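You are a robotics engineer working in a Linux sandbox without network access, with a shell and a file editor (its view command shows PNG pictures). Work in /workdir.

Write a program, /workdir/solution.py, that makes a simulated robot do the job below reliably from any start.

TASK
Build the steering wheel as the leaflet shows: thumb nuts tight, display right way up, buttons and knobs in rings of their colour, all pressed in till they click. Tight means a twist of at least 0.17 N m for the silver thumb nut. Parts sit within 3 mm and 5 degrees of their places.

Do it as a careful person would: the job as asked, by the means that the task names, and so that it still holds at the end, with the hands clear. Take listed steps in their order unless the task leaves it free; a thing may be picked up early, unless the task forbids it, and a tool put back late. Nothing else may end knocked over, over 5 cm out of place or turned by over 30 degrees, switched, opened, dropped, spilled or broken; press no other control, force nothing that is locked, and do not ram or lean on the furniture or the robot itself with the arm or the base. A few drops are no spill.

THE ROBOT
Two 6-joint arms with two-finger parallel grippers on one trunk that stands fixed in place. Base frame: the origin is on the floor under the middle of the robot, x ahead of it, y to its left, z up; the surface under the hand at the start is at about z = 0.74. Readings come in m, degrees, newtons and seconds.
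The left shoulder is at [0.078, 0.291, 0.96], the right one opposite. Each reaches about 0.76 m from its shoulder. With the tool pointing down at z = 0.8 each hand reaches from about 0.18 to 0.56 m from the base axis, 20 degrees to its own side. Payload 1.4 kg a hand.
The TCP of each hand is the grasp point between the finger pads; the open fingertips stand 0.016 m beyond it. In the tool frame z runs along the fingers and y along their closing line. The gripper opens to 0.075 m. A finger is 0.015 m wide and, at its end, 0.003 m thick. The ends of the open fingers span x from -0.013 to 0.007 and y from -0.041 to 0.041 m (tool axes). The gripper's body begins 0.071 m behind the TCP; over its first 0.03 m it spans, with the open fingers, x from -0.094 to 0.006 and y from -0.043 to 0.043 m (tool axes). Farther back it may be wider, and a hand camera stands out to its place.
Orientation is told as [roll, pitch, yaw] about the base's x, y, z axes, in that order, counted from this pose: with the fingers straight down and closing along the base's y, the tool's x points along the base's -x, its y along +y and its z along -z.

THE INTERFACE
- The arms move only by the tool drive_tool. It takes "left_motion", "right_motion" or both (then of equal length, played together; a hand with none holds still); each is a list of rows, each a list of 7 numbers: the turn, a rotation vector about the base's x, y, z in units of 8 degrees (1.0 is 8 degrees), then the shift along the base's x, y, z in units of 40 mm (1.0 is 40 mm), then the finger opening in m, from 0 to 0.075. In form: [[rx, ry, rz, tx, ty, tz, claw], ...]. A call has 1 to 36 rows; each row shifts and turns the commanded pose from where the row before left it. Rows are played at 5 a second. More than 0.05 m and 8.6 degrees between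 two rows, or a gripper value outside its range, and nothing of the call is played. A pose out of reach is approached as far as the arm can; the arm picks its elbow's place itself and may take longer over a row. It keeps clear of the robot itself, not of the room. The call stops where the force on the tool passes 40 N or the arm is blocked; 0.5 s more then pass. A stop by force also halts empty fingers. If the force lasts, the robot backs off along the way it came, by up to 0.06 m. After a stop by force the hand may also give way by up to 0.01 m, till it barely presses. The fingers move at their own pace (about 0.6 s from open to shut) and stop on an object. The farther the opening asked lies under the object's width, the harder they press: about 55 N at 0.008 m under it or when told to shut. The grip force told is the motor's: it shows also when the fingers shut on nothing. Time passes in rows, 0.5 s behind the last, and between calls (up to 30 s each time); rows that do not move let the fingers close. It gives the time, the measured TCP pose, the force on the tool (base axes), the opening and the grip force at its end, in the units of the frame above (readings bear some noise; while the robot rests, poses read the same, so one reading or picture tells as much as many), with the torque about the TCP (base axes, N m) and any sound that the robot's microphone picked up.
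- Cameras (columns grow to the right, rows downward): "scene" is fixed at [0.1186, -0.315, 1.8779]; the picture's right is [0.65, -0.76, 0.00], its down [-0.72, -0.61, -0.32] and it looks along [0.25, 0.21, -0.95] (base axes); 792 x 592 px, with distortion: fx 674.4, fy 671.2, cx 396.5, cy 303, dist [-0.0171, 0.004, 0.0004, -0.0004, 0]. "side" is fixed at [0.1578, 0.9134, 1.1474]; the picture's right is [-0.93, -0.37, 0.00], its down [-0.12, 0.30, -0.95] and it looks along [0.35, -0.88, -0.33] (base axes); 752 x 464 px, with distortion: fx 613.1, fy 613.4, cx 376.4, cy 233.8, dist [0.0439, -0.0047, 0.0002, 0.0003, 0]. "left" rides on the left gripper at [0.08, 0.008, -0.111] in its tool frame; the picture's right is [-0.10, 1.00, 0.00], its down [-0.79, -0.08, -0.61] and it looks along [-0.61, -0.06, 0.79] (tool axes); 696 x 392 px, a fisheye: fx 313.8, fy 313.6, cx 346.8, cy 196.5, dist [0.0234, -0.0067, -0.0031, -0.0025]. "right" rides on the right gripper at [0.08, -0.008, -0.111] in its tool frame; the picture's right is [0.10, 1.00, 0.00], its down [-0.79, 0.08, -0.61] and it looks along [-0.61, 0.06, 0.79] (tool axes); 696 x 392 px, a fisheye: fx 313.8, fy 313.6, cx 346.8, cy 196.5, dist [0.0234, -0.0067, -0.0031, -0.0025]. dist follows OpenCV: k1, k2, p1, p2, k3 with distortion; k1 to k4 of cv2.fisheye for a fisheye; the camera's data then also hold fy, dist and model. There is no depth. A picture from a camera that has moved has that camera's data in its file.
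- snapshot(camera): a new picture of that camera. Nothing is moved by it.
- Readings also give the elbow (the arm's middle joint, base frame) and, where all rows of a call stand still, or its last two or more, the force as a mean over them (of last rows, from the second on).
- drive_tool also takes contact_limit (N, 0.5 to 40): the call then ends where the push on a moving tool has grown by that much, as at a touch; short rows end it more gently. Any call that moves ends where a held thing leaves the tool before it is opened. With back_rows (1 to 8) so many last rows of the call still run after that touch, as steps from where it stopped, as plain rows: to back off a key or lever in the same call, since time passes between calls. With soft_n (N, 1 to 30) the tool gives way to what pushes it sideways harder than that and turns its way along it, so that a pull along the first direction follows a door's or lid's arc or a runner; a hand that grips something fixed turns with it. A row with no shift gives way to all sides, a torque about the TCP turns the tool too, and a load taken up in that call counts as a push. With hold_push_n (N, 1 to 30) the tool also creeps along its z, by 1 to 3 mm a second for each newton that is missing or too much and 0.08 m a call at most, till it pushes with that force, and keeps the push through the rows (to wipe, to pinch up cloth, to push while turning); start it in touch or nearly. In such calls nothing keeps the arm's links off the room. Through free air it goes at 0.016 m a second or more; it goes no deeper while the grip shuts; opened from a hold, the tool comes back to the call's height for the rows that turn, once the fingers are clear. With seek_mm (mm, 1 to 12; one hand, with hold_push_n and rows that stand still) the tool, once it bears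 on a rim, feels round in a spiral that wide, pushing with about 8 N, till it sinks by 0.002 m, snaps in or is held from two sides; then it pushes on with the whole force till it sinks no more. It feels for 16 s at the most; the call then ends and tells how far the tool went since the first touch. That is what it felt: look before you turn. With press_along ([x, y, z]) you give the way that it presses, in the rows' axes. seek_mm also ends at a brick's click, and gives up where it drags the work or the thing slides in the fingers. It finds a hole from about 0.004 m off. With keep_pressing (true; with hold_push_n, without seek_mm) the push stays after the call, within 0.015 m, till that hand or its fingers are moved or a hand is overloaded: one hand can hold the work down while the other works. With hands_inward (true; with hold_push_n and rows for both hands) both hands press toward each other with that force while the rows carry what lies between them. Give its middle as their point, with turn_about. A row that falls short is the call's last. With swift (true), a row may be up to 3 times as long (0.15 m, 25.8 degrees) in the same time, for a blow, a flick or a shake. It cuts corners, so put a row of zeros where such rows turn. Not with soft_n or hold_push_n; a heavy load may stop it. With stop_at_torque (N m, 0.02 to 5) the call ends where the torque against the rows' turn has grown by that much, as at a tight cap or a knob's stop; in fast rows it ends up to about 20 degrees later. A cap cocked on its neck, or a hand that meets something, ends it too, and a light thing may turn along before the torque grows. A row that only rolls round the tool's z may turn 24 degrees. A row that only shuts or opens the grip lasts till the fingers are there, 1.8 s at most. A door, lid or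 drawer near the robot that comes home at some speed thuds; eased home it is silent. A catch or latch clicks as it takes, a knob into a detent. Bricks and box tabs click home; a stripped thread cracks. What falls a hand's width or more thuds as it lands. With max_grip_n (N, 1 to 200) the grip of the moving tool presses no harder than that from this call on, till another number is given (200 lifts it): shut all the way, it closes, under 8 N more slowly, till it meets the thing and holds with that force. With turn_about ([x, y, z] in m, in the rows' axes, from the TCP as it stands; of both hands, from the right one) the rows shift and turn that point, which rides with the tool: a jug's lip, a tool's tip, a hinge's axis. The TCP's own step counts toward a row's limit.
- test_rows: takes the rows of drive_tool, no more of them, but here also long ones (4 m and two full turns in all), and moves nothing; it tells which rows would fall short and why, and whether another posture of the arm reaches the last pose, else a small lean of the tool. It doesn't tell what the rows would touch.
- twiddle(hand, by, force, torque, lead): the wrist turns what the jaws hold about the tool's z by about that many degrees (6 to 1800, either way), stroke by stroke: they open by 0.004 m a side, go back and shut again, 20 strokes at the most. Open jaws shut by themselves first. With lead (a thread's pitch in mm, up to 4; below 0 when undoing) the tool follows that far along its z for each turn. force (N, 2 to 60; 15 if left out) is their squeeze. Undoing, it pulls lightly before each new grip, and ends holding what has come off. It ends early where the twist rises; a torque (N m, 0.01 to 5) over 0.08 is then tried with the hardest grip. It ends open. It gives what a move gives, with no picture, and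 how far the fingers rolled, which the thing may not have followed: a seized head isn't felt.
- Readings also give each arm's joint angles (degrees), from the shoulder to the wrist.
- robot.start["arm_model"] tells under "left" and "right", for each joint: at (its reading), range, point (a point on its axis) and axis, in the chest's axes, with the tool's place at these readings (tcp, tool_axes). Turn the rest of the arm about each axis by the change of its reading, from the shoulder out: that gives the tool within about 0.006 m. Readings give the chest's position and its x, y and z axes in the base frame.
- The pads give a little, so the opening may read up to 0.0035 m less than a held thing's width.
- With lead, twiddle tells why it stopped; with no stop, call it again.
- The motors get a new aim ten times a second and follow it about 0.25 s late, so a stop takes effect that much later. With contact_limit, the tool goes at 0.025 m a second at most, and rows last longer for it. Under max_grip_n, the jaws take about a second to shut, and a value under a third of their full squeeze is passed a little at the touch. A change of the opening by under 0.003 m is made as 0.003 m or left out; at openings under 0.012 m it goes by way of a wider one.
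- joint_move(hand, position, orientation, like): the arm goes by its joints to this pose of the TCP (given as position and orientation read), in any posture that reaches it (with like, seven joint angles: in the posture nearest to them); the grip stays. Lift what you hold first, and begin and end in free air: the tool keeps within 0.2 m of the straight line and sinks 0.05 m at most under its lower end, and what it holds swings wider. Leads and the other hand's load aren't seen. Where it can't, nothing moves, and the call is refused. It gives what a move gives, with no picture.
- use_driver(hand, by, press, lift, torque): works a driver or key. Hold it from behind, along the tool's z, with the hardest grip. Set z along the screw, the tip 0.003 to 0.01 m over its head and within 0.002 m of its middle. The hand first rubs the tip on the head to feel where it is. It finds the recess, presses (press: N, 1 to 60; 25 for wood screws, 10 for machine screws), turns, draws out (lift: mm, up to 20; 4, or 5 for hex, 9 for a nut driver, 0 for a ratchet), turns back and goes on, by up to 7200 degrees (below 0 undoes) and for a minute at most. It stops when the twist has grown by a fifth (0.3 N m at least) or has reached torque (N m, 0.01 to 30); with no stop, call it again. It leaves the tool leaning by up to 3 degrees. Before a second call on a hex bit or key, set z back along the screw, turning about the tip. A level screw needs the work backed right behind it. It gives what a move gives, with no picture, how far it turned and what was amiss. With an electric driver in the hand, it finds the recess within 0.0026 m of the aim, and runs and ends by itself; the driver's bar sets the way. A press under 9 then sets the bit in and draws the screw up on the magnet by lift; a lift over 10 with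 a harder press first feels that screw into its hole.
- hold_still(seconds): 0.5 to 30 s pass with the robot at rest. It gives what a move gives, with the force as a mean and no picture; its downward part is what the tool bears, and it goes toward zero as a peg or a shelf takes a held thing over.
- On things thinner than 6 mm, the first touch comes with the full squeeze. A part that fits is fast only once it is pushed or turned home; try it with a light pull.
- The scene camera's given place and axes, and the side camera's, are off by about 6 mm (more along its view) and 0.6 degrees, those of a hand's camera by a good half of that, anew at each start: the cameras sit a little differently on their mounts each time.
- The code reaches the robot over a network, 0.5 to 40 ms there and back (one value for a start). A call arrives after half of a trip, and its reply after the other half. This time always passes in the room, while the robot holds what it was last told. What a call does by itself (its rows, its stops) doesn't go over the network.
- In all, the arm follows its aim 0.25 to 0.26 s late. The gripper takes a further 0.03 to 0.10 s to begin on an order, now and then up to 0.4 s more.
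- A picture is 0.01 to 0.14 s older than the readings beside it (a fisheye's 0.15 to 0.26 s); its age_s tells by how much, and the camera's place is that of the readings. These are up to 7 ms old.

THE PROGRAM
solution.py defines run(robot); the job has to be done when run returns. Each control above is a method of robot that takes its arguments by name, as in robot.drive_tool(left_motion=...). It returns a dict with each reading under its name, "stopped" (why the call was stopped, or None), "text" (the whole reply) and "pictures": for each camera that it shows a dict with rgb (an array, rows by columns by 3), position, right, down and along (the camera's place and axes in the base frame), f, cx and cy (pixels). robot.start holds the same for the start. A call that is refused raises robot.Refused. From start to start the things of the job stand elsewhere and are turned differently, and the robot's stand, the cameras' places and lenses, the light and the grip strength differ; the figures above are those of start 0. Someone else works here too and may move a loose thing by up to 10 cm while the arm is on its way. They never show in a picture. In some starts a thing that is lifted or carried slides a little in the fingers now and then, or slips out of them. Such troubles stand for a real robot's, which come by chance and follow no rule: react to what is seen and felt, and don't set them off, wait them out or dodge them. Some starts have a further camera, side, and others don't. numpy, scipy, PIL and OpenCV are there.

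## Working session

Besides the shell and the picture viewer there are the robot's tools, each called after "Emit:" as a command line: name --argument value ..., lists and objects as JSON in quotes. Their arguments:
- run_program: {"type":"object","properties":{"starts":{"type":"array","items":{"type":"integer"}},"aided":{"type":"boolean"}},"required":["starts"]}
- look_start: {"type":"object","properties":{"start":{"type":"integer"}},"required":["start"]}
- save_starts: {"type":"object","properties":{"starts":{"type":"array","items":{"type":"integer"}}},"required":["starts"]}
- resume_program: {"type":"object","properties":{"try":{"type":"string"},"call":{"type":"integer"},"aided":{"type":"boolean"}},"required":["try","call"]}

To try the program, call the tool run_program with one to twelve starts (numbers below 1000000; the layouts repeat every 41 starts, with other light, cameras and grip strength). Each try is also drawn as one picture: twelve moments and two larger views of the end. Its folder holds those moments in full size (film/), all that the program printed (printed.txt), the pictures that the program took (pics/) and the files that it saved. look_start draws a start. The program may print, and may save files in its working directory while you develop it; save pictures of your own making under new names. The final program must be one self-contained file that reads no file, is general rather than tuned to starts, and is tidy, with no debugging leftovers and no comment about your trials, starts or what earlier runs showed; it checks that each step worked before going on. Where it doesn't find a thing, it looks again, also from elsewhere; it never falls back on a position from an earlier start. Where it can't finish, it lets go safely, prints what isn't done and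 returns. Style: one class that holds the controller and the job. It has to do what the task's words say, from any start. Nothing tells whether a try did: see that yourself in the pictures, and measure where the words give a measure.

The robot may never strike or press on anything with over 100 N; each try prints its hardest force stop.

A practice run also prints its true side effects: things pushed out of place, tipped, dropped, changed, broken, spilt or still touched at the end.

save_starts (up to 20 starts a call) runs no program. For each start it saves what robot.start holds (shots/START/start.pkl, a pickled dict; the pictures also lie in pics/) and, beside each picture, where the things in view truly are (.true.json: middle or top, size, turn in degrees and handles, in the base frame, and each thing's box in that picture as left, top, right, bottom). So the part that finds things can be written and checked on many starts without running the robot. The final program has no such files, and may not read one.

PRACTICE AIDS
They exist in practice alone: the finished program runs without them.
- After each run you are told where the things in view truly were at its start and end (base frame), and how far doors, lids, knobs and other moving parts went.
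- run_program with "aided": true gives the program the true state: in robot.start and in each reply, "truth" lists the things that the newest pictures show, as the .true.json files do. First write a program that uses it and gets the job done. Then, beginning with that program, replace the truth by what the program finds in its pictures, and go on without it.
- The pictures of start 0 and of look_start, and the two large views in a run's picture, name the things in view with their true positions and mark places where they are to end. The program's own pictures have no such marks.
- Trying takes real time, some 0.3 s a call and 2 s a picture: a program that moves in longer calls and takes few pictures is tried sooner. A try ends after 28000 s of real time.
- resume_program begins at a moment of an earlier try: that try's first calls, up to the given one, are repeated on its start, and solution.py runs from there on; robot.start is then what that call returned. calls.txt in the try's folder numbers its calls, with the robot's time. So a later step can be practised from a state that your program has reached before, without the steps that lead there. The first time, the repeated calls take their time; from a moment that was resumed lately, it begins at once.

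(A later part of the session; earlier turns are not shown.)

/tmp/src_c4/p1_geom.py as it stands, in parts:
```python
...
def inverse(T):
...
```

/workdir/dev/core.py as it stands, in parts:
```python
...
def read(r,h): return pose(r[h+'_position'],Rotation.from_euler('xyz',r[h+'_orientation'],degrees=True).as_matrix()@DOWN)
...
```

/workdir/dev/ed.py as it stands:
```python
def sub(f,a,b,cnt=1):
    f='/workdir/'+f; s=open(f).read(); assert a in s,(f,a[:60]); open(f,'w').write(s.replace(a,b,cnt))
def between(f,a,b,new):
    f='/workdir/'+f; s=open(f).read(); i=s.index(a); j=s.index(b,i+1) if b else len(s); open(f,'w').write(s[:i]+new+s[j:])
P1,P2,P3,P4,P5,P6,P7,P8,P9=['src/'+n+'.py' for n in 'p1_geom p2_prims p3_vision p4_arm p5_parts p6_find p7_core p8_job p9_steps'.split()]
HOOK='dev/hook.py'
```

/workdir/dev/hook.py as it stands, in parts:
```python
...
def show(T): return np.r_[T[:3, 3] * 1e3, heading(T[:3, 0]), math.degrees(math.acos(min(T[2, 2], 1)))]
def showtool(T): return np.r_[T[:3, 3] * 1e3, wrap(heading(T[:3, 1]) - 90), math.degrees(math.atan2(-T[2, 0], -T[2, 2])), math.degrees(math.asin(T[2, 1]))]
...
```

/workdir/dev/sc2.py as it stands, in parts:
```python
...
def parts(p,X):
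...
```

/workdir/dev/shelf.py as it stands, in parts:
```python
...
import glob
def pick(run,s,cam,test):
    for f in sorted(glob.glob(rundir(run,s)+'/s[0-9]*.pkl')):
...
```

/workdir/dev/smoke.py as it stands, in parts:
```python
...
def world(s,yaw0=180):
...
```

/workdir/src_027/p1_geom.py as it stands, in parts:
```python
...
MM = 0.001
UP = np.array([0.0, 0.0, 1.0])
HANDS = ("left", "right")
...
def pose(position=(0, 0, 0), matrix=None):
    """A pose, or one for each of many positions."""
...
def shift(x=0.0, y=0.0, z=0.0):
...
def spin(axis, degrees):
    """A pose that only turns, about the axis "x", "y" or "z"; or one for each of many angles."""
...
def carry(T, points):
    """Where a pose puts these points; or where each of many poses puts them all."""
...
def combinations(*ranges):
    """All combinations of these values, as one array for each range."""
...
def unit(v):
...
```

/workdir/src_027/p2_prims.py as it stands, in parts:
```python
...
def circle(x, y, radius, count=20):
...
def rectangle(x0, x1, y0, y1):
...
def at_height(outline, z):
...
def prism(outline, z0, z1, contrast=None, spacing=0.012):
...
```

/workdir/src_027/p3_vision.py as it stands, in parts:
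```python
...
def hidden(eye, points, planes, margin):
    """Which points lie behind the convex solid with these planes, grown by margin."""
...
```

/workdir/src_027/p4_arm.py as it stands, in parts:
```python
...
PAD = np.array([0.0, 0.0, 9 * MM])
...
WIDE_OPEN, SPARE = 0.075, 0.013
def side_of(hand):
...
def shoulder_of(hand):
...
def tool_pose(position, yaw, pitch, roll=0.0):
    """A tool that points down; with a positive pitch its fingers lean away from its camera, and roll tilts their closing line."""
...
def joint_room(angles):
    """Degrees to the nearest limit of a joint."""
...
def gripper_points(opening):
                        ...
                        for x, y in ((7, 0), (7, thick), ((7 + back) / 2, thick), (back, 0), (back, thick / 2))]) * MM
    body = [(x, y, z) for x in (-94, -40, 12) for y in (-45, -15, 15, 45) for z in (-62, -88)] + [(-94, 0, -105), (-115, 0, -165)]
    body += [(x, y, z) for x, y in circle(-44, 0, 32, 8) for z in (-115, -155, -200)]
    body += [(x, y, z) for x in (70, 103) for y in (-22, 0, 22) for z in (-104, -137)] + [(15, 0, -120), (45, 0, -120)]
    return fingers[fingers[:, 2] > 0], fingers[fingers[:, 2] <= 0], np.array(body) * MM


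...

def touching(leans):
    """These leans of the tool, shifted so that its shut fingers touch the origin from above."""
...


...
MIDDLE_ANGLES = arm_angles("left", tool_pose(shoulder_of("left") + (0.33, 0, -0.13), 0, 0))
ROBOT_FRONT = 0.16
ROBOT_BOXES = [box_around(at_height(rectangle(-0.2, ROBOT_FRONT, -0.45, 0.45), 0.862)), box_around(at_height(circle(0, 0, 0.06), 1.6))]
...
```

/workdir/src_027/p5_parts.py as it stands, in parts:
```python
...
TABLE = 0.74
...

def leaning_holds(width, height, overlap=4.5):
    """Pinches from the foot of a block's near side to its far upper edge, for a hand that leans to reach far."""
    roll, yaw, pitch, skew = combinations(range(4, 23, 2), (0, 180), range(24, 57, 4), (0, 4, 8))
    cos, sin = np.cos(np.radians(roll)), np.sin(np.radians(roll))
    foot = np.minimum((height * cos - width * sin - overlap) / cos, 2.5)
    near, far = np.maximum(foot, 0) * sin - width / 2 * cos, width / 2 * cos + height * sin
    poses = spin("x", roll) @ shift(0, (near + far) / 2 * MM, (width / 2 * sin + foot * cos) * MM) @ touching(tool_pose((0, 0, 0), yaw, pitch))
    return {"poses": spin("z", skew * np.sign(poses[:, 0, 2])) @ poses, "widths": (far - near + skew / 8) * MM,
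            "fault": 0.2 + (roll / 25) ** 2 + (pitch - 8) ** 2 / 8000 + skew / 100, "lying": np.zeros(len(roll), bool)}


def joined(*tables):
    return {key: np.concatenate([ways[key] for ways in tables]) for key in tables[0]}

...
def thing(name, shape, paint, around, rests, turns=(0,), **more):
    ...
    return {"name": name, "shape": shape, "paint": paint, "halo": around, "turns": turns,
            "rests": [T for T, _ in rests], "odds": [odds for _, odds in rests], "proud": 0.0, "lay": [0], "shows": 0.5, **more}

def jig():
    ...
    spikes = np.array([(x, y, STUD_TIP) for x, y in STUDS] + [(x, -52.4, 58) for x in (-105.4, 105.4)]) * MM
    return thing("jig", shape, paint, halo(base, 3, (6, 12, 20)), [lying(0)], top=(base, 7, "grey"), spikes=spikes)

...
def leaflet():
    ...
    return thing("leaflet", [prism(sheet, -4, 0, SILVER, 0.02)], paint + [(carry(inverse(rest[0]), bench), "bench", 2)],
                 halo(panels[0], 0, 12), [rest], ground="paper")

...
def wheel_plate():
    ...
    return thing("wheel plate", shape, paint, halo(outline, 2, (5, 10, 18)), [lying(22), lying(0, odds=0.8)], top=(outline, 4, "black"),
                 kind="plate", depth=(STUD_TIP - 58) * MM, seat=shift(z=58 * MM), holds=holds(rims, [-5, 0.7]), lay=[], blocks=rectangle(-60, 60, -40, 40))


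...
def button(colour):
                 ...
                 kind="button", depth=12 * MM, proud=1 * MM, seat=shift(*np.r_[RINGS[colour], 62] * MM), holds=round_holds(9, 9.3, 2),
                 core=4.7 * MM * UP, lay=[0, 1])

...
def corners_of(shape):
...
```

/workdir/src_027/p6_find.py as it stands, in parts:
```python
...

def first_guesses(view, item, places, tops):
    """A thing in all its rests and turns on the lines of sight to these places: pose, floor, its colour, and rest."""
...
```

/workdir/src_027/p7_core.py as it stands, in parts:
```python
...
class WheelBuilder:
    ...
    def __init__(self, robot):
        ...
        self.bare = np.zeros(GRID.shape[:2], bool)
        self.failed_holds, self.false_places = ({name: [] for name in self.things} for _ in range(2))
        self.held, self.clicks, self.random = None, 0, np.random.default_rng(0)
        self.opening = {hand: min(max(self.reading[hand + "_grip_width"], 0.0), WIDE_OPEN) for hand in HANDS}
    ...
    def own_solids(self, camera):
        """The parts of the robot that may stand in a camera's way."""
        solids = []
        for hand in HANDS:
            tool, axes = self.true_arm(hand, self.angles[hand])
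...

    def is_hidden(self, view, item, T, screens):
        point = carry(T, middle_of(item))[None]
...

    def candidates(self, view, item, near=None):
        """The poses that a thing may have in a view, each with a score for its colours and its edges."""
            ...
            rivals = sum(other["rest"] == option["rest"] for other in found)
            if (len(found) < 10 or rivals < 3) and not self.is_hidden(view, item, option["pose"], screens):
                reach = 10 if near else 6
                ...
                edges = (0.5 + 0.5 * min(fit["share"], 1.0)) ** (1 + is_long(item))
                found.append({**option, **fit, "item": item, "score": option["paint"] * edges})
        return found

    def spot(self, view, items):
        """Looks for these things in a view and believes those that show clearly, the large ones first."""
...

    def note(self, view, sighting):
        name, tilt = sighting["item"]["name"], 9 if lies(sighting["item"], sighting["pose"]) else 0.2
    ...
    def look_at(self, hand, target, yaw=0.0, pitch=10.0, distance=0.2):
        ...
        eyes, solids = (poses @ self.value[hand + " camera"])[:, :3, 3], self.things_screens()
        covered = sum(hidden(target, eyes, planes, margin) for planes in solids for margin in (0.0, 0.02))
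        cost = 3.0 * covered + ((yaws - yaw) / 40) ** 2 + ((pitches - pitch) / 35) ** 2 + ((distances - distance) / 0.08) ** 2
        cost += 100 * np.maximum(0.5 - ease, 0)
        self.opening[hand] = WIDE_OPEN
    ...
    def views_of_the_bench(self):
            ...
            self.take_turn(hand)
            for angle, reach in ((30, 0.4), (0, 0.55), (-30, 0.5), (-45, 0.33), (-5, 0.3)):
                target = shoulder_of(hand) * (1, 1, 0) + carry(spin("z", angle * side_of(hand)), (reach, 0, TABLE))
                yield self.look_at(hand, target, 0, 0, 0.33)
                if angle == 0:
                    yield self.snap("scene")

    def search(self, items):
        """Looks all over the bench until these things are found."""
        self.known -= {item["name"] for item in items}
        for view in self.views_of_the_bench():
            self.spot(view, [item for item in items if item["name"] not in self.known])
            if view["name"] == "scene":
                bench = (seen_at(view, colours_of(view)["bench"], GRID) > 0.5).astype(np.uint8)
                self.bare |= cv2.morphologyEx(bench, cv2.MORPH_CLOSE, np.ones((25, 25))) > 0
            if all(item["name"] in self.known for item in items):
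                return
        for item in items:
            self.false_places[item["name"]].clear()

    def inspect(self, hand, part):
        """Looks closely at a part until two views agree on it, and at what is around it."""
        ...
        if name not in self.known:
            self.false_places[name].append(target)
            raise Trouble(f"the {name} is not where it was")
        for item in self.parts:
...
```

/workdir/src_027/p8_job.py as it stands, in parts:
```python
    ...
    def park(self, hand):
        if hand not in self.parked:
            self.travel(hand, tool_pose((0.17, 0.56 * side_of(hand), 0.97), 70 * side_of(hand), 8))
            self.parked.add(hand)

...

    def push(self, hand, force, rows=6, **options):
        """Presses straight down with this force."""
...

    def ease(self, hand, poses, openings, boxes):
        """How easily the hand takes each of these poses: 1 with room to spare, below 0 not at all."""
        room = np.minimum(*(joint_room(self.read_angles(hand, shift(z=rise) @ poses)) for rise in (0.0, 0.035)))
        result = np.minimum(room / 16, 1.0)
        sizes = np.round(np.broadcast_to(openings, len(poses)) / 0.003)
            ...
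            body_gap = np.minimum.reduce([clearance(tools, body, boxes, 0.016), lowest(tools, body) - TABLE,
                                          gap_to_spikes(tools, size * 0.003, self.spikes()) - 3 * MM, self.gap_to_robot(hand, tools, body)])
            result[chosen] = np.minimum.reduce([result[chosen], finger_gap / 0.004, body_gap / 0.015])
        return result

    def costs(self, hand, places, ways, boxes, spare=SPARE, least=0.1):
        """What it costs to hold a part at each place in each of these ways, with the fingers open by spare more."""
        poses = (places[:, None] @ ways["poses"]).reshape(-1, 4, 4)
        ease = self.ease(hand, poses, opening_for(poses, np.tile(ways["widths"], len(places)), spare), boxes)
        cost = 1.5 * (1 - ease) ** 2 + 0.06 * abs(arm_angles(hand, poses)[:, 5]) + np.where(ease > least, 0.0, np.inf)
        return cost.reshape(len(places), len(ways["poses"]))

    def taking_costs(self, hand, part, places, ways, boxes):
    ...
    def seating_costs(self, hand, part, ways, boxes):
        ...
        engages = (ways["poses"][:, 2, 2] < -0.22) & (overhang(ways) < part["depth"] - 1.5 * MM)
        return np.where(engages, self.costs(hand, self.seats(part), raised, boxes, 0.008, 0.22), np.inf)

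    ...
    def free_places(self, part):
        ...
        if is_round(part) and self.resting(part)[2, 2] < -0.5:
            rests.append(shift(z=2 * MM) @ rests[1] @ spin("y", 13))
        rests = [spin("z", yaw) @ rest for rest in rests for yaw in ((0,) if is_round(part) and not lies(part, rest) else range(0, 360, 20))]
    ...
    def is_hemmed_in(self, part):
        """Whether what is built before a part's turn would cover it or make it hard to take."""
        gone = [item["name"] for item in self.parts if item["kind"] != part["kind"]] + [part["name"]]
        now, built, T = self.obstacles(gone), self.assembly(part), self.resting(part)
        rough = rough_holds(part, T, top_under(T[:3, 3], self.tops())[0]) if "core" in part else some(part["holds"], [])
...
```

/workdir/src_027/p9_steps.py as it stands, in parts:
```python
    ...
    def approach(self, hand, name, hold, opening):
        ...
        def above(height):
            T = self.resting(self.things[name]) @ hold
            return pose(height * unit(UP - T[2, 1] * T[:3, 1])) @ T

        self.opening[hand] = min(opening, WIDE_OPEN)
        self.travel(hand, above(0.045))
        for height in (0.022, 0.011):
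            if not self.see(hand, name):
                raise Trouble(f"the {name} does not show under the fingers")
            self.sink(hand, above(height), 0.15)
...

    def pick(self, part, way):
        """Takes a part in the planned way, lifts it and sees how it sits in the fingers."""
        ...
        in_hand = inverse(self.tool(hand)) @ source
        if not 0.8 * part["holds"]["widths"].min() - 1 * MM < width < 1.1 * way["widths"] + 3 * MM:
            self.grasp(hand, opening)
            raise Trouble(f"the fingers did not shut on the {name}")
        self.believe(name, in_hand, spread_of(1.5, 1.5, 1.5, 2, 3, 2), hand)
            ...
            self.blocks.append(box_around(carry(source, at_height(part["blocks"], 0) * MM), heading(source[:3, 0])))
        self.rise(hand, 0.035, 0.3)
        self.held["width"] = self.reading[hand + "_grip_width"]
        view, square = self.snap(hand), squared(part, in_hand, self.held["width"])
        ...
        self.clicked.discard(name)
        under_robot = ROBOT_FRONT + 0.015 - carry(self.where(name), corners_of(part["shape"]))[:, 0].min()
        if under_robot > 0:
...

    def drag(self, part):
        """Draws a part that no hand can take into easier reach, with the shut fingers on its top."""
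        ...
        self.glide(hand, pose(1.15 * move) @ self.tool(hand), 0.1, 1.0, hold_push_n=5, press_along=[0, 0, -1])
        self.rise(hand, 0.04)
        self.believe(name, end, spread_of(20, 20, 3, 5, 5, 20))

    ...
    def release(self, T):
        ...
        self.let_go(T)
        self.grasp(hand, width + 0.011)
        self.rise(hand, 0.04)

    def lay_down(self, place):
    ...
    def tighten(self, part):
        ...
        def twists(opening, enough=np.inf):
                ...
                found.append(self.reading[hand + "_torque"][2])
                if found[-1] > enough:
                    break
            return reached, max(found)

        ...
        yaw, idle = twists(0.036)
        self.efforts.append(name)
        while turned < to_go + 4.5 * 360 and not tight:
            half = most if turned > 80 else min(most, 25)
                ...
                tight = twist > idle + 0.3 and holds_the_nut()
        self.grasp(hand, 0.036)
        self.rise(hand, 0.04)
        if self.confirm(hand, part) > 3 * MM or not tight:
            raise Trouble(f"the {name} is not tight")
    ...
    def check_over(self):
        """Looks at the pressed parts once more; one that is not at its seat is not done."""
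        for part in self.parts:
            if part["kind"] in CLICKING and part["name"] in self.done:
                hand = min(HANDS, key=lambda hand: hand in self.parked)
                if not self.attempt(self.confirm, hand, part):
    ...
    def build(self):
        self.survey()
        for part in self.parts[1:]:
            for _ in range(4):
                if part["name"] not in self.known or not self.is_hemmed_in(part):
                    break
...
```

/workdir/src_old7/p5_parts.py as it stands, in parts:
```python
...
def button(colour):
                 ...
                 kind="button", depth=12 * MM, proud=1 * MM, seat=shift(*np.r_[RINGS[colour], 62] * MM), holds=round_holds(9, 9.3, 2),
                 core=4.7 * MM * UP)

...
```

View /workdir/v/a.png

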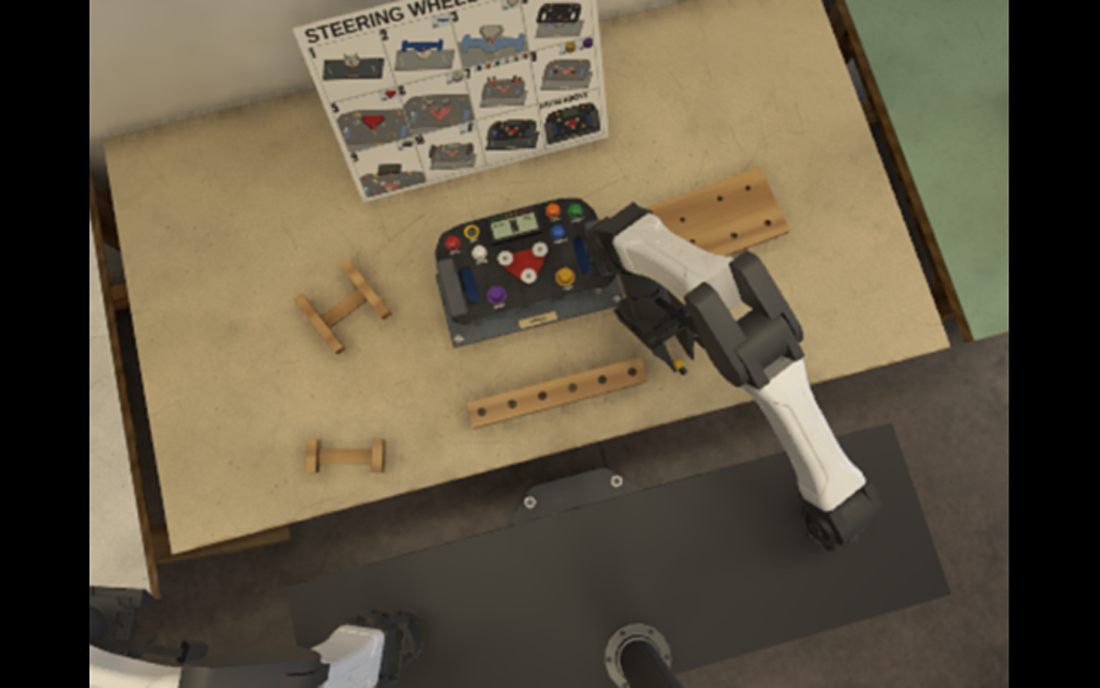

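```bash
cd /workdir; python - <<'E'
import sys; sys.path.insert(0,'dev')
from ed import *
# ---- arm: wrist housing, shelf
sub(P4,''' for z in (-62, -88)] + [(-94, 0, -105), (-115, 0, -165)]
    body += [(x, y, z) for x, y in circle(-44, 0, 32, 8) for z in (-115, -155, -200)]
''',''' for z in (-62, -88)] + [(-94, 0, -105)]
    body += [(x, y, z) for radius, z in ((32, -105), (78, -128), (78, -200)) for x, y in circle(-44, 0, radius, 8)]
''')
between(P4,'ROBOT_FRONT = 0.16',None,'''SHELF_FRONT, SHELF_TOP = 0.16, 0.862
SHELF = [prism(rectangle(-60, SHELF_FRONT / MM, y, y + 100), 820, SHELF_TOP / MM) for y in range(-450, 450, 100)]
ROBOT_BOXES = [box_around(at_height(rectangle(-0.2, SHELF_FRONT, -0.45, 0.45), SHELF_TOP)), box_around(at_height(circle(0, 0, 0.06), 1.6))]
ROBOT_BOXES += [box_around(at_height(circle(*shoulder_of(hand)[:2], 0.075), 1.03)) for hand in HANDS]


def is_behind_shelf(eyes, points):
    """Whether the shelf that the arms stand on may hide each point from its eye."""
    rays = eyes - points
    crossing = points + rays * np.clip((SHELF_TOP - points[..., 2:]) / np.maximum(rays[..., 2:], 1 * MM), 0, 1)
    return (crossing[..., 0] < SHELF_FRONT + 0.012) & (abs(crossing[..., 1]) < 0.46)
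''')
sub(P4,'''def touching(leans):''','''def way_out(T):
    """The steepest way up from a tool pose that does not bring a finger nearer to what is between them."""
    return unit(UP - T[2, 1] * T[:3, 1])


def touching(leans):''')
sub(P7,'''        solids = []
        for hand in HANDS:''','''        solids = list(SHELF)
        for hand in HANDS:''')
sub(P7,'''        covered = sum(hidden(target, eyes, planes, margin) for planes in solids for margin in (0.0, 0.02))
''','''        covered = sum(hidden(target, eyes, planes, margin) for planes in solids for margin in (0.0, 0.02))
        covered += 3 * is_behind_shelf(eyes, target)
''')
# ---- survey
sub(P7,'''        self.failed_holds, self.false_places = ({name: [] for name in self.things} for _ in range(2))
''','''        self.failed_holds, self.tried_places = ({name: [] for name in self.things} for _ in range(2))
        self.false_places = []
''')
between(P7,'    def is_hidden(','    def candidates(','')
sub(P7,'''not self.is_hidden(view, item, option["pose"], screens):''','''not is_hidden(view, item, option["pose"], screens):''')
sub(P7,'''{**option, **fit, "item": item, "score"''','''{**option, **fit, "item": item, "view": view, "score"''')
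sub(P6,'''def first_guesses(''','''def is_hidden(view, item, T, screens):
    """Whether a thing at T would be in or behind one of these solids."""
    point = carry(T, middle_of(item))[None]
    return any(hidden(view["camera"][:3, 3], point, planes, 0.0)[0] or (planes @ np.r_[point[0], 1]).max() < 1.5 * MM for planes in screens)


def first_guesses(''')
between(P7,'    def spot(','    def note(','''    def credit(self, sighting):
        """A sighting's score, less where things were seen before that were not there."""
        centre = carry(sighting["pose"], middle_of(sighting["item"]))
        return sighting["score"] * 0.7 ** sum(np.linalg.norm(centre - place) < 0.035 for place in self.false_places)

    def spot(self, view, items, earlier):
        """Looks for these things in a view, the large ones first, and believes the best of these sightings and the earlier ones."""
        self.known -= {item["name"] for item in items}
        chosen = {}
        for _, group in itertools.groupby(items, lambda item: (item.get("kind") is None, item.get("kind") == "plate")):
            options = [option for item in group for option in self.candidates(view, item) + earlier.get(item["name"], [])]
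            for option in sorted(options, key=self.credit, reverse=True):
                item, name = option["item"], option["item"]["name"]
                if option["score"] > 0.4 and name not in chosen and not is_hidden(option["view"], item, option["pose"], self.things_screens()):
                    chosen[name] = [option]
                    if option["view"] is view:
                        self.note(view, option)
                    self.known.add(name)
        return chosen

    def forget(self, part, place):
        """The part is not at this place, where it was seen."""
        self.known.discard(part["name"])
        self.false_places.append(place)

''')
sub(P7,'''            for angle, reach in ((30, 0.4), (0, 0.55), (-30, 0.5), (-45, 0.33), (-5, 0.3)):
                target = shoulder_of(hand) * (1, 1, 0) + carry(spin("z", angle * side_of(hand)), (reach, 0, TABLE))
                yield self.look_at(hand, target, 0, 0, 0.33)
                if angle == 0:
''','''            for angle, reach, yaw in ((-51, 0.27, -40), (-45, 0.36, 0), (-30, 0.5, 0), (0, 0.55, 0), (30, 0.4, 0), (-5, 0.32, 0), (10, 0.19, 80)):
                target = shoulder_of(hand) * (1, 1, 0) + carry(spin("z", angle * side_of(hand)), (reach, 0, TABLE))
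                yield self.look_at(hand, target, yaw * side_of(hand), 0, 0.33)
                if angle == 0:
''')
between(P7,'    def search(','    def inspect(','''    def search(self, items):
        """Looks all over the bench until each of these things has shown clearly."""
        self.known -= {item["name"] for item in items}
        best = {}
        for view in self.views_of_the_bench():
            best = self.spot(view, items, best)
            if view["name"] == "scene":
                bench = (seen_at(view, colours_of(view)["bench"], GRID) > 0.5).astype(np.uint8)
                self.bare |= cv2.morphologyEx(bench, cv2.MORPH_CLOSE, np.ones((25, 25))) > 0
            items = [item for item in items if max(map(self.credit, best.get(item["name"], [])), default=0.0) < item["clear"]]
            if not items:
                return

''')
sub(P7,'''            self.false_places[name].append(target)
''','''            self.forget(part, target)
''')
sub(P5,'''"proud": 0.0, "lay": [0], "shows": 0.5, **more}''','''"proud": 0.0, "lay": [0], "clear": 0.68, "shows": 0.5, **more}''')
sub(P5,'''top=(base, 7, "grey"), spikes=spikes)''','''top=(base, 7, "grey"), spikes=spikes, clear=0.58)''')
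sub(P5,'''[rest], ground="paper")''','''[rest], ground="paper", clear=0.44)''')
sub(P5,'''holds=holds(rims, [-5, 0.7]), lay=[], blocks=rectangle(-60, 60, -40, 40))''','''holds=holds(rims, [-5, 0.7]), lay=[],
                 blocks=rectangle(-60, 60, -40, 40), clear=0.57)''')
# ---- lying buttons
sub(P5,'''core=4.7 * MM * UP, lay=[0, 1])''','''core=4.7 * MM * UP)''')
sub(P8,'''@ rests[1] @ spin("y", 13))''','''@ rests[-1] @ spin("y", 13))''')
# ---- shelf in planning, withdrawing
sub(P8,'''                                          gap_to_spikes(tools, size * 0.003, self.spikes()) - 3 * MM, self.gap_to_robot(hand, tools, body)])
''','''                                          gap_to_spikes(tools, size * 0.003, self.spikes()) - 3 * MM,
                                          self.gap_to_robot(hand, tools, np.concatenate([tips[2::5], shanks[2::5], body]))])
''')
sub(P8,'''        return cost.reshape(len(places), len(ways["poses"]))
''','''        cost += 0.5 * self.is_blind(hand, poses)
        return cost.reshape(len(places), len(ways["poses"]))
''')
sub(P8,'''    def costs(self, hand, places''','''    def is_blind(self, hand, poses):
        """Whether the hand's camera does not see these poses of the tool from a little over them."""
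        return is_behind_shelf((poses @ self.value[hand + " camera"])[..., :3, 3] + 0.022 * UP, poses[..., :3, 3])

    def costs(self, hand, places''')
sub(P8,'''    def push(self, hand, force''','''    def withdraw(self, hand):
        """Draws the fingers clear of what they were at; beside the robot's shelf they go on to above it."""
        self.glide(hand, pose(0.04 * way_out(self.tool(hand))) @ self.tool(hand), 0.4)
        x, _, z = self.tool(hand)[:3, 3]
        if x < SHELF_FRONT + 0.08 and z < SHELF_TOP:
            self.rise(hand, SHELF_TOP + 0.02 - z)

    def push(self, hand, force''')
sub(P9,'''            return pose(height * unit(UP - T[2, 1] * T[:3, 1])) @ T

        self.opening[hand] = min(opening, WIDE_OPEN)
''','''            return pose(height * way_out(T)) @ T

        self.grasp(hand, opening)
''')
sub(P9,'''            if not self.see(hand, name):
''','''            if not self.see(hand, name) and not self.is_blind(hand, above(0.0)):
''')
sub(P9,'''        if not 0.8 * part["holds"]["widths"].min() - 1 * MM < width < 1.1 * way["widths"] + 3 * MM:
            self.grasp(hand, opening)
''','''        least = 2 * part["core"][2] if is_long(part) else part["holds"]["widths"].min()
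        if not 0.8 * least - 1 * MM < width < 1.1 * way["widths"] + 3 * MM:
            self.grasp(hand, opening)
            if width < 3 * MM:
                self.false_places.append(self.centre(part))
''')
sub(P9,'under_robot = ROBOT_FRONT + 0.015','under_robot = SHELF_FRONT + 0.015')
sub(P9,'''        self.rise(hand, 0.04)
        self.believe(name, end,''','''        self.withdraw(hand)
        self.believe(name, end,''')
sub(P9,'''        self.grasp(hand, width + 0.011)
        self.rise(hand, 0.04)
''','''        self.grasp(hand, width + 0.011)
        self.withdraw(hand)
''')
sub(P9,'''            if hand not in self.parked:
                self.rise(hand, 0.04)
        if self.held:''','''            if hand not in self.parked:
                self.withdraw(hand)
        if self.held:''')
E
grep -n "ROBOT_FRONT" -r src dev/*.py dev/probe | head; dev/K 027 80 3 200 170 | grep "====\|plan\|TROUBLE" | head -30; cat dev/smoke.py | head -60
```

```text
[3] ==== spacer aside t8
[3] plan -> right cost 3.07 tool [707 -96 758 10 48 0] rel pitch 48 w58.3 relay
[21] plan -> None
[21] plan_drag -> right tool [684 -110 768 -75 0 40] move [-35. -60.6 0.] from [705 -100 740 175 0] to [670 -160 740 175 0]
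[33] ==== spacer aside t76
[33] plan -> right cost 1.75 tool [677 -160 759 40 44 0] rel pitch 44 w63.0 relay
[37] plan -> right cost 2.29 tool [677 -134 759 -6 44 0] rel pitch 44 w55.8 relay
[49] plan_load -> sqTrue w54.9 place [526 -396 740 -160 0] tool [516 -391 758 16 44 0]
[56] ==== wheel plate aside t113
[56] plan -> None
[76] plan -> None
[76] plan_drag -> left tool [643 166 783 -15 30 0] move [-35. 60.6 0.] from [640 156 762 -96 0] to [605 217 762 -96 0]
[89] ==== paddle bar t176
[89] plan -> left cost 0.32 tool [414 334 774 8 24 0] rel pitch 24 w20.0 seat
[93] plan -> left cost 0.32 tool [413 336 773 7 24 0] rel pitch 24 w20.0 seat
[102] plan_load -> sqTrue w19.0 seat
[121] ==== spacer t231
[121] plan -> right cost 0.20 tool [512 -395 760 -33 32 0] rel pitch 32 w61.6 seat
[126] plan -> right cost 0.21 tool [515 -395 760 -37 32 0] rel pitch 32 w61.6 seat
[135] plan_load -> sqTrue w61.1 seat
[155] ==== wheel plate t297
[155] plan -> left cost 0.42 tool [605 333 774 -6 28 0] rel pitch 28 w29.5 seat
[165] TROUBLE in inspect the wheel plate is not where it was
[166] ==== wheel plate t322
[173] plan -> left cost 1.43 tool [613 336 757 -3 28 0] rel pitch 28 w29.5 seat
[183] TROUBLE in inspect the wheel plate is not where it was
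[184] ==== wheel plate t354
"""runs the job against a perfect stand-in robot without pictures"""
import sys,os,pickle,glob,json,time
os.makedirs('/tmp/smoke',exist_ok=True); os.chdir('/tmp/smoke')
exec(compile(''.join(open(f).read() for f in sorted(glob.glob('/workdir/src/p*.py')))+'\n'+open('/workdir/dev/hook.py').read(),'src','exec'))
PICS=False
def truth(s):
    seen={}
    for f in sorted(glob.glob(f'/workdir/shots/{s}/pics/*.true.json')):
        d=json.load(open(f))
        for t in (d if isinstance(d,list) else d['things']): seen[(t['name'],tuple(t['centre']))]=t
    return list(seen.values())
class Fake:
    class Refused(Exception): pass
    def __init__(s,st): s.start=st; s.T={h:told_tool(st,h) for h in HANDS}; s.w={h:.075 for h in HANDS}; s.t=0; s.b=None; s.n=0; s.worst=9
    def drive_tool(s,**k):
        h='left' if 'left_motion' in k else 'right'; m=3 if k.get('swift') else 1; r={'stopped':None}
        assert 1<=len(k[h+'_motion'])<=36
        for row in k[h+'_motion']:
            row=np.array(row); assert np.linalg.norm(row[:3])*8<8.6*m and np.linalg.norm(row[3:6])*.04<.05*m and 0<=row[6]<=.075,row
            s.T[h]=nudge(s.T[h],np.r_[row[3:6]*.04,np.radians(row[:3]*8)]); s.w[h]=row[6]; s.t+=.2
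            if joint_room(arm_angles(h,s.T[h]))<-1: say('BEYOND',np.degrees(arm_angles(h,s.T[h])))
        s.t+=.5
        if len(k[h+'_motion'])==3 and not np.any(np.abs(k[h+'_motion'][2][:6])>1e-9) and s.b.pressing: r['heard']='snap'
        for g in HANDS:
            r[g+'_position']=s.T[g][:3,3]; r[g+'_orientation']=Rotation.from_matrix((s.T[g]@TOOL_DOWN)[:3,:3]).as_euler('xyz',degrees=True)
            r[g+'_grip_width']=(.021 if .012<s.w[g]<.02 else s.w[g]) if s.w[g]>0 else s.want; r[g+'_gripper_force']=24; r[g+'_contact_force']=[0,0,0]; r[g+'_torque']=[0,0,.5*(0<s.w[g]<.016)]
        r['time']=s.t; s.last=r; return r
    def hold_still(s,seconds): return {k:v for k,v in s.last.items() if k!='heard'}
def world(s,yaw0=180):
    st=pickle.load(open(f'/workdir/shots/{s}/start.pkl','rb')); f=Fake(st); f.want=.02; b=WheelBuilder(f); out,b.bare=pickle.load(open(f'/workdir/dev/worlds/world{s}.pkl','rb')); L=truth(s)
    if 'jig' not in out:
        J={0:(.487,-.043),8:(.44,-.11),12:(.49,-.05),20:(.44,-.14),21:(.44,-.04),24:(.44,.0),33:(.49,-.1),37:(.44,-.1),34:(.49,0)}[s]; out['jig']=shift(*J,TABLE)@spin('z',-90)
    for n,d in (('rack',shift(0,-.198)),('tray',shift(.31,.01)),('leaflet',shift(0,.195)@b.fixtures[3]['rests'][0])): out.setdefault(n,out['jig']@d)
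    for p in b.parts:
        n=p['name']
        if n not in NAMES: continue
        t=[t for t in L if t['name']==NAMES[n][0]][int(n[-1])-1 if 'nut' in n else 0]
        if t['tilt']>30: out[n]=pose(t['centre'])@spin('z',t['yaw']+yaw0)@spin('y',t['tilt'])@shift(z=-.0005)
        else: out[n]=pose(t['centre'])@spin('z',t['yaw'])@pose(-np.array(NAMES[n][1])*MM)
    b.known=set(out)
    for n,P in out.items(): b.believe(n,P,spread_of(1,1,1,1,1,1))
    b.snap=lambda c:{'name':c}; b.observe=lambda *a,**k:True; b.measure=lambda *a,**k:{'merit':1.0}
    b.inspect=lambda h,p:b.look_at(h,b.centre(p)); b.search=lambda items:None
    b.seen_at_seat=lambda h,p:np.r_[0,0,.0065*(p['kind']=='nut' and p['name'] not in b.efforts),0,0,0]; b.height_over_seat=lambda:0.0
    pick=b.pick
    def pick2(p,w):
        f.want=(w['widths'] if 'lying' in w else p['holds']['widths'][0] if not is_round(p) or abs(w['poses'][2,1])<.6 else w['widths'])-.001; pick(p,w)
    b.pick=pick2; f.b=b; b.pressing=False; press=b.press
    def press2(h,m): b.pressing=True; press(h,m); b.pressing=False
    b.press=press2
    return b
if __name__=='__main__':
    for s in sys.argv[1:]:
        _log=open(f'log{s}.txt','w'); _state['fails']={}; t=time.time(); b=world(int(s)); b.run(); print(s,'robot time %.0f'%b.reading['time'],'calls',_state['calls'],'cpu %.0f'%(time.time()-t),flush=True)
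```

```bash
cd /workdir; python - <<'E'
import sys; sys.path.insert(0,'dev')
from ed import *
sub(P8,'''        gone = [item["name"] for item in self.parts if item["kind"] != part["kind"]] + [part["name"]]
''','''        gone = [item["name"] for item in self.parts if item["kind"] != part["kind"] or item["kind"] == "plate"] + [part["name"]]
''')
E
cat dev/far.py; cat > dev/plates.py <<'E'
import sys; sys.argv=sys.argv[:1]+sys.argv[1:]
src=open('/workdir/dev/smoke.py').read().split("if __name__")[0]; exec(src)
say=lambda *a:None
for s in map(int,sys.argv[1:]):
    b=world(s); o=[]
    hem=[p['name'] for p in b.parts[1:4] if p['name'] in b.known and b.is_hemmed_in(p)]
    for p in b.parts[:4]:
        if 'blocks' in p:
            T=b.resting(p); c=min(b.taking_costs(h,p,T[None],p['holds'],b.obstacles([p['name']]))[0].min() for h in HANDS); c0=min(b.taking_costs(h,p,T[None],p['holds'],[])[0].min() for h in HANDS)
            t=min((b.taking_costs(h,p,T[None],p['holds'],b.obstacles([p['name']]))[0]+b.seating_costs(h,p,p['holds'],b.obstacles([p['name']])).min(0)).min() for h in HANDS)
            o.append(f"{p['name'][:3]} {show(T)[[0,1,3]].round()} take {c:.1f} free {c0:.1f} all {t:.1f}")
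        b.seated[p['name']]=0
    print(s,hem,*o,flush=True)
E
(python dev/plates.py $(seq 0 2 40) > /tmp/a.txt 2>&1 & python dev/plates.py $(seq 1 2 39) > /tmp/b.txt 2>&1; wait); cat /tmp/a.txt /tmp/b.txt | sort -n | grep "inf\|\['\|Error\|all [2-9]\|all 1\.[3-9]"
```

```text
import sys
sys.path.insert(0,'/workdir/dev')
from smoke import *
for s in sys.argv[1:]:
    b=world(int(s))
    for p in b.parts:
        n=p['name']
        if n not in b.known: continue
        c=b.centre(p); h=min(HANDS,key=lambda h:np.linalg.norm(c-shoulder_of(h))); out=(c-shoulder_of(h))[:2]; d=np.linalg.norm(out)
        if d>0.585:
            w=b.plan(p,False); T=b.where(n)
            if w is None or w['cost']>3.2: print(s,n,'d%.0f'%(d*1e3),'yaw%.0f'%wrap(heading(T[:3,0])-heading(np.r_[out,0])),'tilt%.0f z%.0f'%(show(T)[4],T[2,3]*1e3),None if w is None else '%.1f'%w['cost'],flush=True)
4 ['spacer'] pad [441. 242. -88.] take 0.2 free 0.2 all 0.4 whe [590. 270. -89.] take 0.3 free 0.3 all 0.4
13 ['clamp plate'] pad [364. 185. -78.] take 0.2 free 0.2 all 0.3 whe [570. 156. -89.] take 0.3 free 0.3 all 0.5
20 ['wheel plate', 'clamp plate'] pad [218. 159. -83.] take 0.3 free 0.3 all 0.3 whe [475.  84. -98.] take 0.3 free 0.3 all 0.3
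24 ['wheel plate'] pad [281. 243. -83.] take 0.2 free 0.2 all 0.3 whe [482. 162. -87.] take 0.3 free 0.3 all 0.3
25 ['wheel plate'] pad [271. 363. -79.] take 0.2 free 0.2 all 0.3 whe [513. 296. -78.] take 0.3 free 0.3 all 0.3
28 ['wheel plate'] pad [313. 174. -79.] take 0.2 free 0.2 all 0.3 whe [538.  79. -81.] take 0.3 free 0.3 all 0.4
29 ['wheel plate'] pad [ 307.  244. -114.] take 0.2 free 0.2 all 0.4 whe [521. 119. -80.] take 0.3 free 0.3 all 0.4
30 ['spacer'] pad [380. 225. -77.] take 0.2 free 0.2 all 0.3 whe [618. 273. -75.] take 0.3 free 0.3 all 0.4
38 ['spacer'] pad [413. 159. -86.] take 0.2 free 0.2 all 0.3 whe [629. 174. -92.] take 0.4 free 0.4 all 0.6
39 ['spacer', 'wheel plate'] pad [450. 254. -82.] take 0.2 free 0.2 all 0.4 whe [635. 155. -96.] take 0.4 free 0.4 all 0.4
```

```bash
cd /workdir; cat > dev/plates2.py <<'E'
import sys
src=open('/workdir/dev/smoke.py').read().split("if __name__")[0]; exec(src)
say=lambda *a:None
for s in map(int,sys.argv[1:]):
    b=world(s); p=b.parts[2]; T=b.resting(p); J=b.where('jig'); built=b.assembly(p)
    out=carry(inverse(J)@T,corners_of(p['shape'][:1]))*1e3; near=out[(abs(out[:,1])<45)]
    gone=[i['name'] for i in b.parts]; now=b.obstacles(gone)
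    e=lambda bx:min(b.taking_costs(h,p,T[None],p['holds'],bx)[0].min() for h in HANDS)
    g=clearance(T[None],corners_of(p['shape']),built)[0]
    if g<0.02: print(s,'jig',show(J)[[0,1,3]].round(),'gap %.0f'%(g*1e3),'edge %.0f'%(abs(near[:,0]).min() if len(near) else 999),'%.1f %.1f'%(e(now),e(now+built)),flush=True)
E
python dev/plates2.py $(seq 0 40); grep -l "wheel plate aside" runs/*/log.txt
```

```text
3 jig [ 489. -139.  -90.] gap 8 edge 103 0.3 0.3
20 jig [ 448. -143.  -90.] gap 0 edge 94 0.3 0.3
21 jig [440. -40. -90.] gap 16 edge 114 0.3 0.3
24 jig [440.   0. -90.] gap -15 edge 30 0.3 0.3
25 jig [484.  65. -90.] gap -4 edge 94 0.3 0.3
28 jig [ 493. -149.  -90.] gap -6 edge 92 0.3 0.3
29 jig [ 500. -102.  -90.] gap -10 edge 85 0.3 0.3
39 jig [589. -49. -90.] gap -8 edge 75 0.4 0.4
runs/021_start80/log.txt
runs/023_start80/log.txt
runs/026_start80/log.txt
runs/027_start80/log.txt
```

```bash
cd /workdir; python - <<'E'
import sys; sys.path.insert(0,'dev')
from ed import *
# ---- plates on blocks
sub(P9,'''        for part in self.parts[1:]:
            for _ in range(4):
                if part["name"] not in self.known or not self.is_hemmed_in(part):''','''        for part in self.parts:
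            for _ in range(4):
                if part["name"] not in self.known or "blocks" in part or not self.is_hemmed_in(part):''')
sub(P9,'''        self.rise(hand, 0.035, 0.3)
        self.held["width"]''','''        self.draw_out(hand, part)
        self.rise(hand, 0.035, 0.3)
        self.held["width"]''')
between(P9,'        under_robot = SHELF_FRONT','    def drag(','''
''')
sub(P9,'''    def pick(self, part, way):''','''    def draw_out(self, hand, part):
        """Moves a part that has just been taken out from under the work or the robot's shelf."""
        T, corners = self.where(part["name"]), corners_of(part["shape"])
        for name in self.seated:
            if self.where(name)[2, 3] < carry(T, corners)[:, 2].max():
                break
        above = [box for name in self.seated if self.where(name)[2, 3] > T[2, 3] + 5 * MM
                 for box in boxes_of(self.things[name]["shape"], self.where(name))]

    def pick(self, part, way):''')
between(P9,'    def draw_out(','    def pick(','''    def draw_out(self, hand, part):
        """Moves a part that has just been taken out from under the work or the robot's shelf."""
        T = self.where(part["name"])
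        higher = [name for name in self.seated if self.where(name)[2, 3] > T[2, 3] + 5 * MM]
        boxes = self.obstacles(self.known - set(higher))[len(self.blocks):] + ROBOT_BOXES
        angles, lengths = combinations(range(0, 360, 30), np.arange(0, 0.06, 0.005))
        moves = pose(spin("z", angles)[:, :3, 0] * lengths[:, None])
        gaps = clearance(moves @ T, corners_of(part["shape"]), boxes, 0.012)
        best = np.argmax(gaps - lengths / 10)
        if lengths[best] > 0:
            self.rise(hand, 0.009, 0.2)
            self.glide(hand, moves[best] @ self.tool(hand), 0.2)

''')
# ---- far display
between(P5,'def leaning_holds(','def joined(','''def leaning_holds(width, height, overlap=4.5):
    """Pinches from the foot of a block's near side to its far upper edge, for a hand that leans to reach far."""
    roll, yaw, pitch, skew, short = combinations(range(4, 23, 2), (0, 180), (24, 30, 36, 40, 44, 48, 50, 53), (0, 4, 8), (0, 13, 25))
    cos, sin = np.cos(np.radians(roll)), np.sin(np.radians(roll))
    foot = np.minimum((height * cos - width * sin - overlap) / cos, 2.5)
    near, far = np.maximum(foot, 0) * sin - width / 2 * cos, width / 2 * cos + height * sin
    poses = spin("x", roll) @ shift(0, (near + far) / 2 * MM, (width / 2 * sin + foot * cos) * MM) @ touching(tool_pose((0, 0, 0), yaw, pitch))
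    ahead = np.sign(poses[:, 0, 2])
    return {"poses": shift(-ahead * short * MM) @ spin("z", skew * ahead) @ poses, "widths": (far - near + skew / 8) * MM,
            "fault": 0.2 + (roll / 25) ** 2 + (pitch - 8) ** 2 / 8000 + skew / 100 + (short / 50) ** 2, "lying": np.zeros(len(roll), bool)}


''')
sub(P8,'''    def ease(self, hand, poses, openings, boxes):
        """How easily the hand takes each of these poses: 1 with room to spare, below 0 not at all."""
        room = np.minimum(*(joint_room(self.read_angles(hand, shift(z=rise) @ poses)) for rise in (0.0, 0.035)))
''','''    def ease(self, hand, poses, openings, boxes, rise=0.035):
        """How easily the hand takes each of these poses and rises from it: 1 with room to spare, below 0 not at all."""
        room = np.minimum(*(joint_room(self.read_angles(hand, shift(z=z) @ poses)) for z in (0.0, rise)))
''')
sub(P8,'spare=SPARE, least=0.1):','spare=SPARE, least=0.1, rise=0.035):')
sub(P8,'''len(places)), spare), boxes)''','''len(places)), spare), boxes, rise)''')
sub(P8,'''        return np.where(engages, self.costs(hand, self.seats(part), raised, boxes, 0.008, 0.22), np.inf)''','''        return np.where(engages, self.costs(hand, self.seats(part), raised, boxes, 0.008, 0.22, min(part["depth"] + 0.007, 0.035)), np.inf)''')
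# ---- nuts
sub(P9,'''                if found[-1] > enough:
                    break
''','''                if found[-1] > enough or (enough < np.inf and not holds_the_nut()):
                    break
''')
between(P9,'''        self.efforts.append(name)
        while turned''','''        self.grasp(hand, 0.036)
        self.rise(hand, 0.04)
        if self.confirm''','''        near_end = name in self.efforts
        self.efforts.append(name)
        while turned < to_go + 4.5 * 360:
            if near_end:
                yaw, twist = twists(squeeze - 3.5 * MM, idle + 0.3)
                tight = twist > idle + 0.3 and holds_the_nut()
                if tight or not holds_the_nut():
                    break
            half = most if turned > 80 else min(most, 25)
            swing(yaw, middle + half, 0.036, 2, trust=0.4)
            yaw = swing(middle + half, middle - half, squeeze, 2, stop_at_torque=0.24)
            turned += max(middle + half - yaw, 20)
            if self.reading[hand + "_grip_width"] < squeeze + 0.5 * MM and not holds_the_nut():
                break
            squeeze += np.clip((self.reading[hand + "_gripper_force"] - 24) * 0.07 * MM, -0.5 * MM, 0.5 * MM)
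            near_end = self.reading["stopped"] or self.reading[hand + "_torque"][2] > idle + 0.2 or turned > min(to_go, 6.3 * 360)
''')
E
cat > dev/disp.py <<'E'
import sys
src=open('/workdir/dev/smoke.py').read().split("if __name__")[0]; exec(src)
say=lambda *a:None
for s in map(int,sys.argv[1:]):
    b=world(s); p=b.things['display']
    for q in b.parts[:-3]: b.seated[q['name']]=0; b.known.add(q['name']); b.carrier.setdefault(q['name'],None)
    now=b.obstacles(['display']); o=[]
    for h in HANDS:
        c=b.seating_costs(h,p,p['holds'],now).min(0)+p['holds']['fault']; i=c.argmin(); H=p['holds']['poses'][i]; T=b.seat_of(p)@H
        if c[i]<9: o.append(f"{h[0]} {c[i]:.2f} room {joint_room(b.read_angles(h,T)):.0f} tool {showtool(T).round()} x{carry(H,PAD)[0]*1e3:.0f}")
    t=time.time(); w=b.plan(p,False)
    print(s,show(b.where('jig'))[:2].round(),*o,'| plan',w and ('%.2f'%w['cost'],w['straight'],w['hand']),'%.0fs'%(time.time()-t),flush=True)
E
python dev/disp.py 2 35 16 26 30 39 40 4 11 38 13
```

```text
2 [593.  17.] l 0.64 room 17 tool [631. 293. 789. -79.  24.  12.] x3 | plan ('2.16', False, 'right') 1s
35 [590.  -8.] | plan ('3.04', False, 'right') 1s
16 [598.  48.] l 1.68 room 8 tool [686. 297. 785.  74.  40. -20.] x-1 | plan ('2.47', False, 'right') 1s
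26 [583.  60.] l 1.45 room 12 tool [687. 352. 785.  73.  36. -20.] x-1 | plan ('3.60', False, 'right') 0s
30 [579. -37.] l 1.05 room 13 tool [673. 295. 787. -67.  48.  12.] x-0 | plan ('2.38', False, 'right') 2s
39 [589. -49.] | plan ('3.48', False, 'right') 1s
40 [585. -37.] l 0.63 room 16 tool [642. 298. 788.  71.  36. -10.] x-1 | plan ('4.18', False, 'right') 0s
4 [576. -61.] l 1.01 room 11 tool [648. 273. 788. -81.  30.  14.] x2 | plan ('2.36', False, 'right') 1s
11 [580. -83.] l 0.57 room 17 tool [643. 226. 786. -71.  44.   6.] x0 | plan ('1.71', False, 'right') 2s
38 [ 589. -139.] | plan ('4.09', False, 'right') 0s
13 [ 538. -148.] l 0.61 room 18 tool [629. 161. 788. -81.  36.  10.] x1 | plan ('1.89', False, 'right') 2s
```

```bash
cd /workdir; sed -i "s/^    for q in b.parts\[:-3\]/    b.value['wheel plate']=b.seat_of(b.parts[2])\n    for q in b.parts[:-3]/" dev/disp.py; python dev/disp.py 2 35 16 26 30 39 40 4 11 38 13
```

```text
2 [593.  17.] l 1.43 room 12 tool [651.  50. 822. -82.  53.  14.] x-26 r 1.55 room 11 tool [651. -16. 821.  82.  53. -16.] x26 | plan ('2.88', False, 'right') 1s
35 [590.  -8.] l 1.55 room 13 tool [648.  24. 821. -83.  53.  16.] x-26 r 1.43 room 14 tool [648. -41. 822.  81.  53. -14.] x26 | plan ('3.04', False, 'right') 1s
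16 [598.  48.] l 1.44 room 12 tool [656.  81. 822. -82.  53.  14.] x-26 r 1.98 room 9 tool [655.  15. 819.  82.  53. -20.] x26 | plan ('2.47', False, 'right') 1s
26 [583.  60.] l 1.03 room 16 tool [642.  94. 823. -81.  53.  10.] x-26 r 1.73 room 10 tool [642.  29. 820.  83.  53. -18.] x26 | plan ('3.60', False, 'right') 0s
30 [579. -37.] l 1.42 room 12 tool [637.  -4. 822. -82.  53.  14.] x-26 r 1.03 room 15 tool [638. -70. 823.  82.  53. -10.] x26 | plan ('2.59', False, 'right') 1s
39 [589. -49.] l 1.69 room 11 tool [646. -16. 820. -82.  53.  18.] x-26 r 1.14 room 14 tool [647. -82. 823.  82.  53. -12.] x26 | plan ('3.48', False, 'right') 1s
40 [585. -37.] l 1.55 room 11 tool [643.  -5. 821. -83.  53.  16.] x-26 r 1.11 room 17 tool [643. -70. 823.  81.  53. -12.] x26 | plan ('4.18', False, 'right') 0s
4 [576. -61.] l 1.60 room 13 tool [633. -28. 821. -82.  53.  16.] x-26 r 0.94 room 15 tool [635. -82. 823.  86.  53. -12.] x14 | plan ('2.43', False, 'right') 2s
11 [580. -83.] l 1.84 room 13 tool [637. -50. 819. -81.  53.  20.] x-26 r 1.03 room 16 tool [ 639. -115.  823.   83.   53.  -10.] x26 | plan ('2.34', False, 'right') 2s
38 [ 589. -139.] r 1.05 room 14 tool [ 647. -147.  823.   81.   48.  -12.] x0 | plan ('4.09', False, 'right') 0s
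13 [ 538. -148.] l 1.58 room 10 tool [ 595. -116.  821.  -82.   53.   16.] x-26 r 0.47 room 18 tool [ 597. -149.  825.   90.   24.  -10.] x-3 | plan ('0.63', True, 'right') 0s
```

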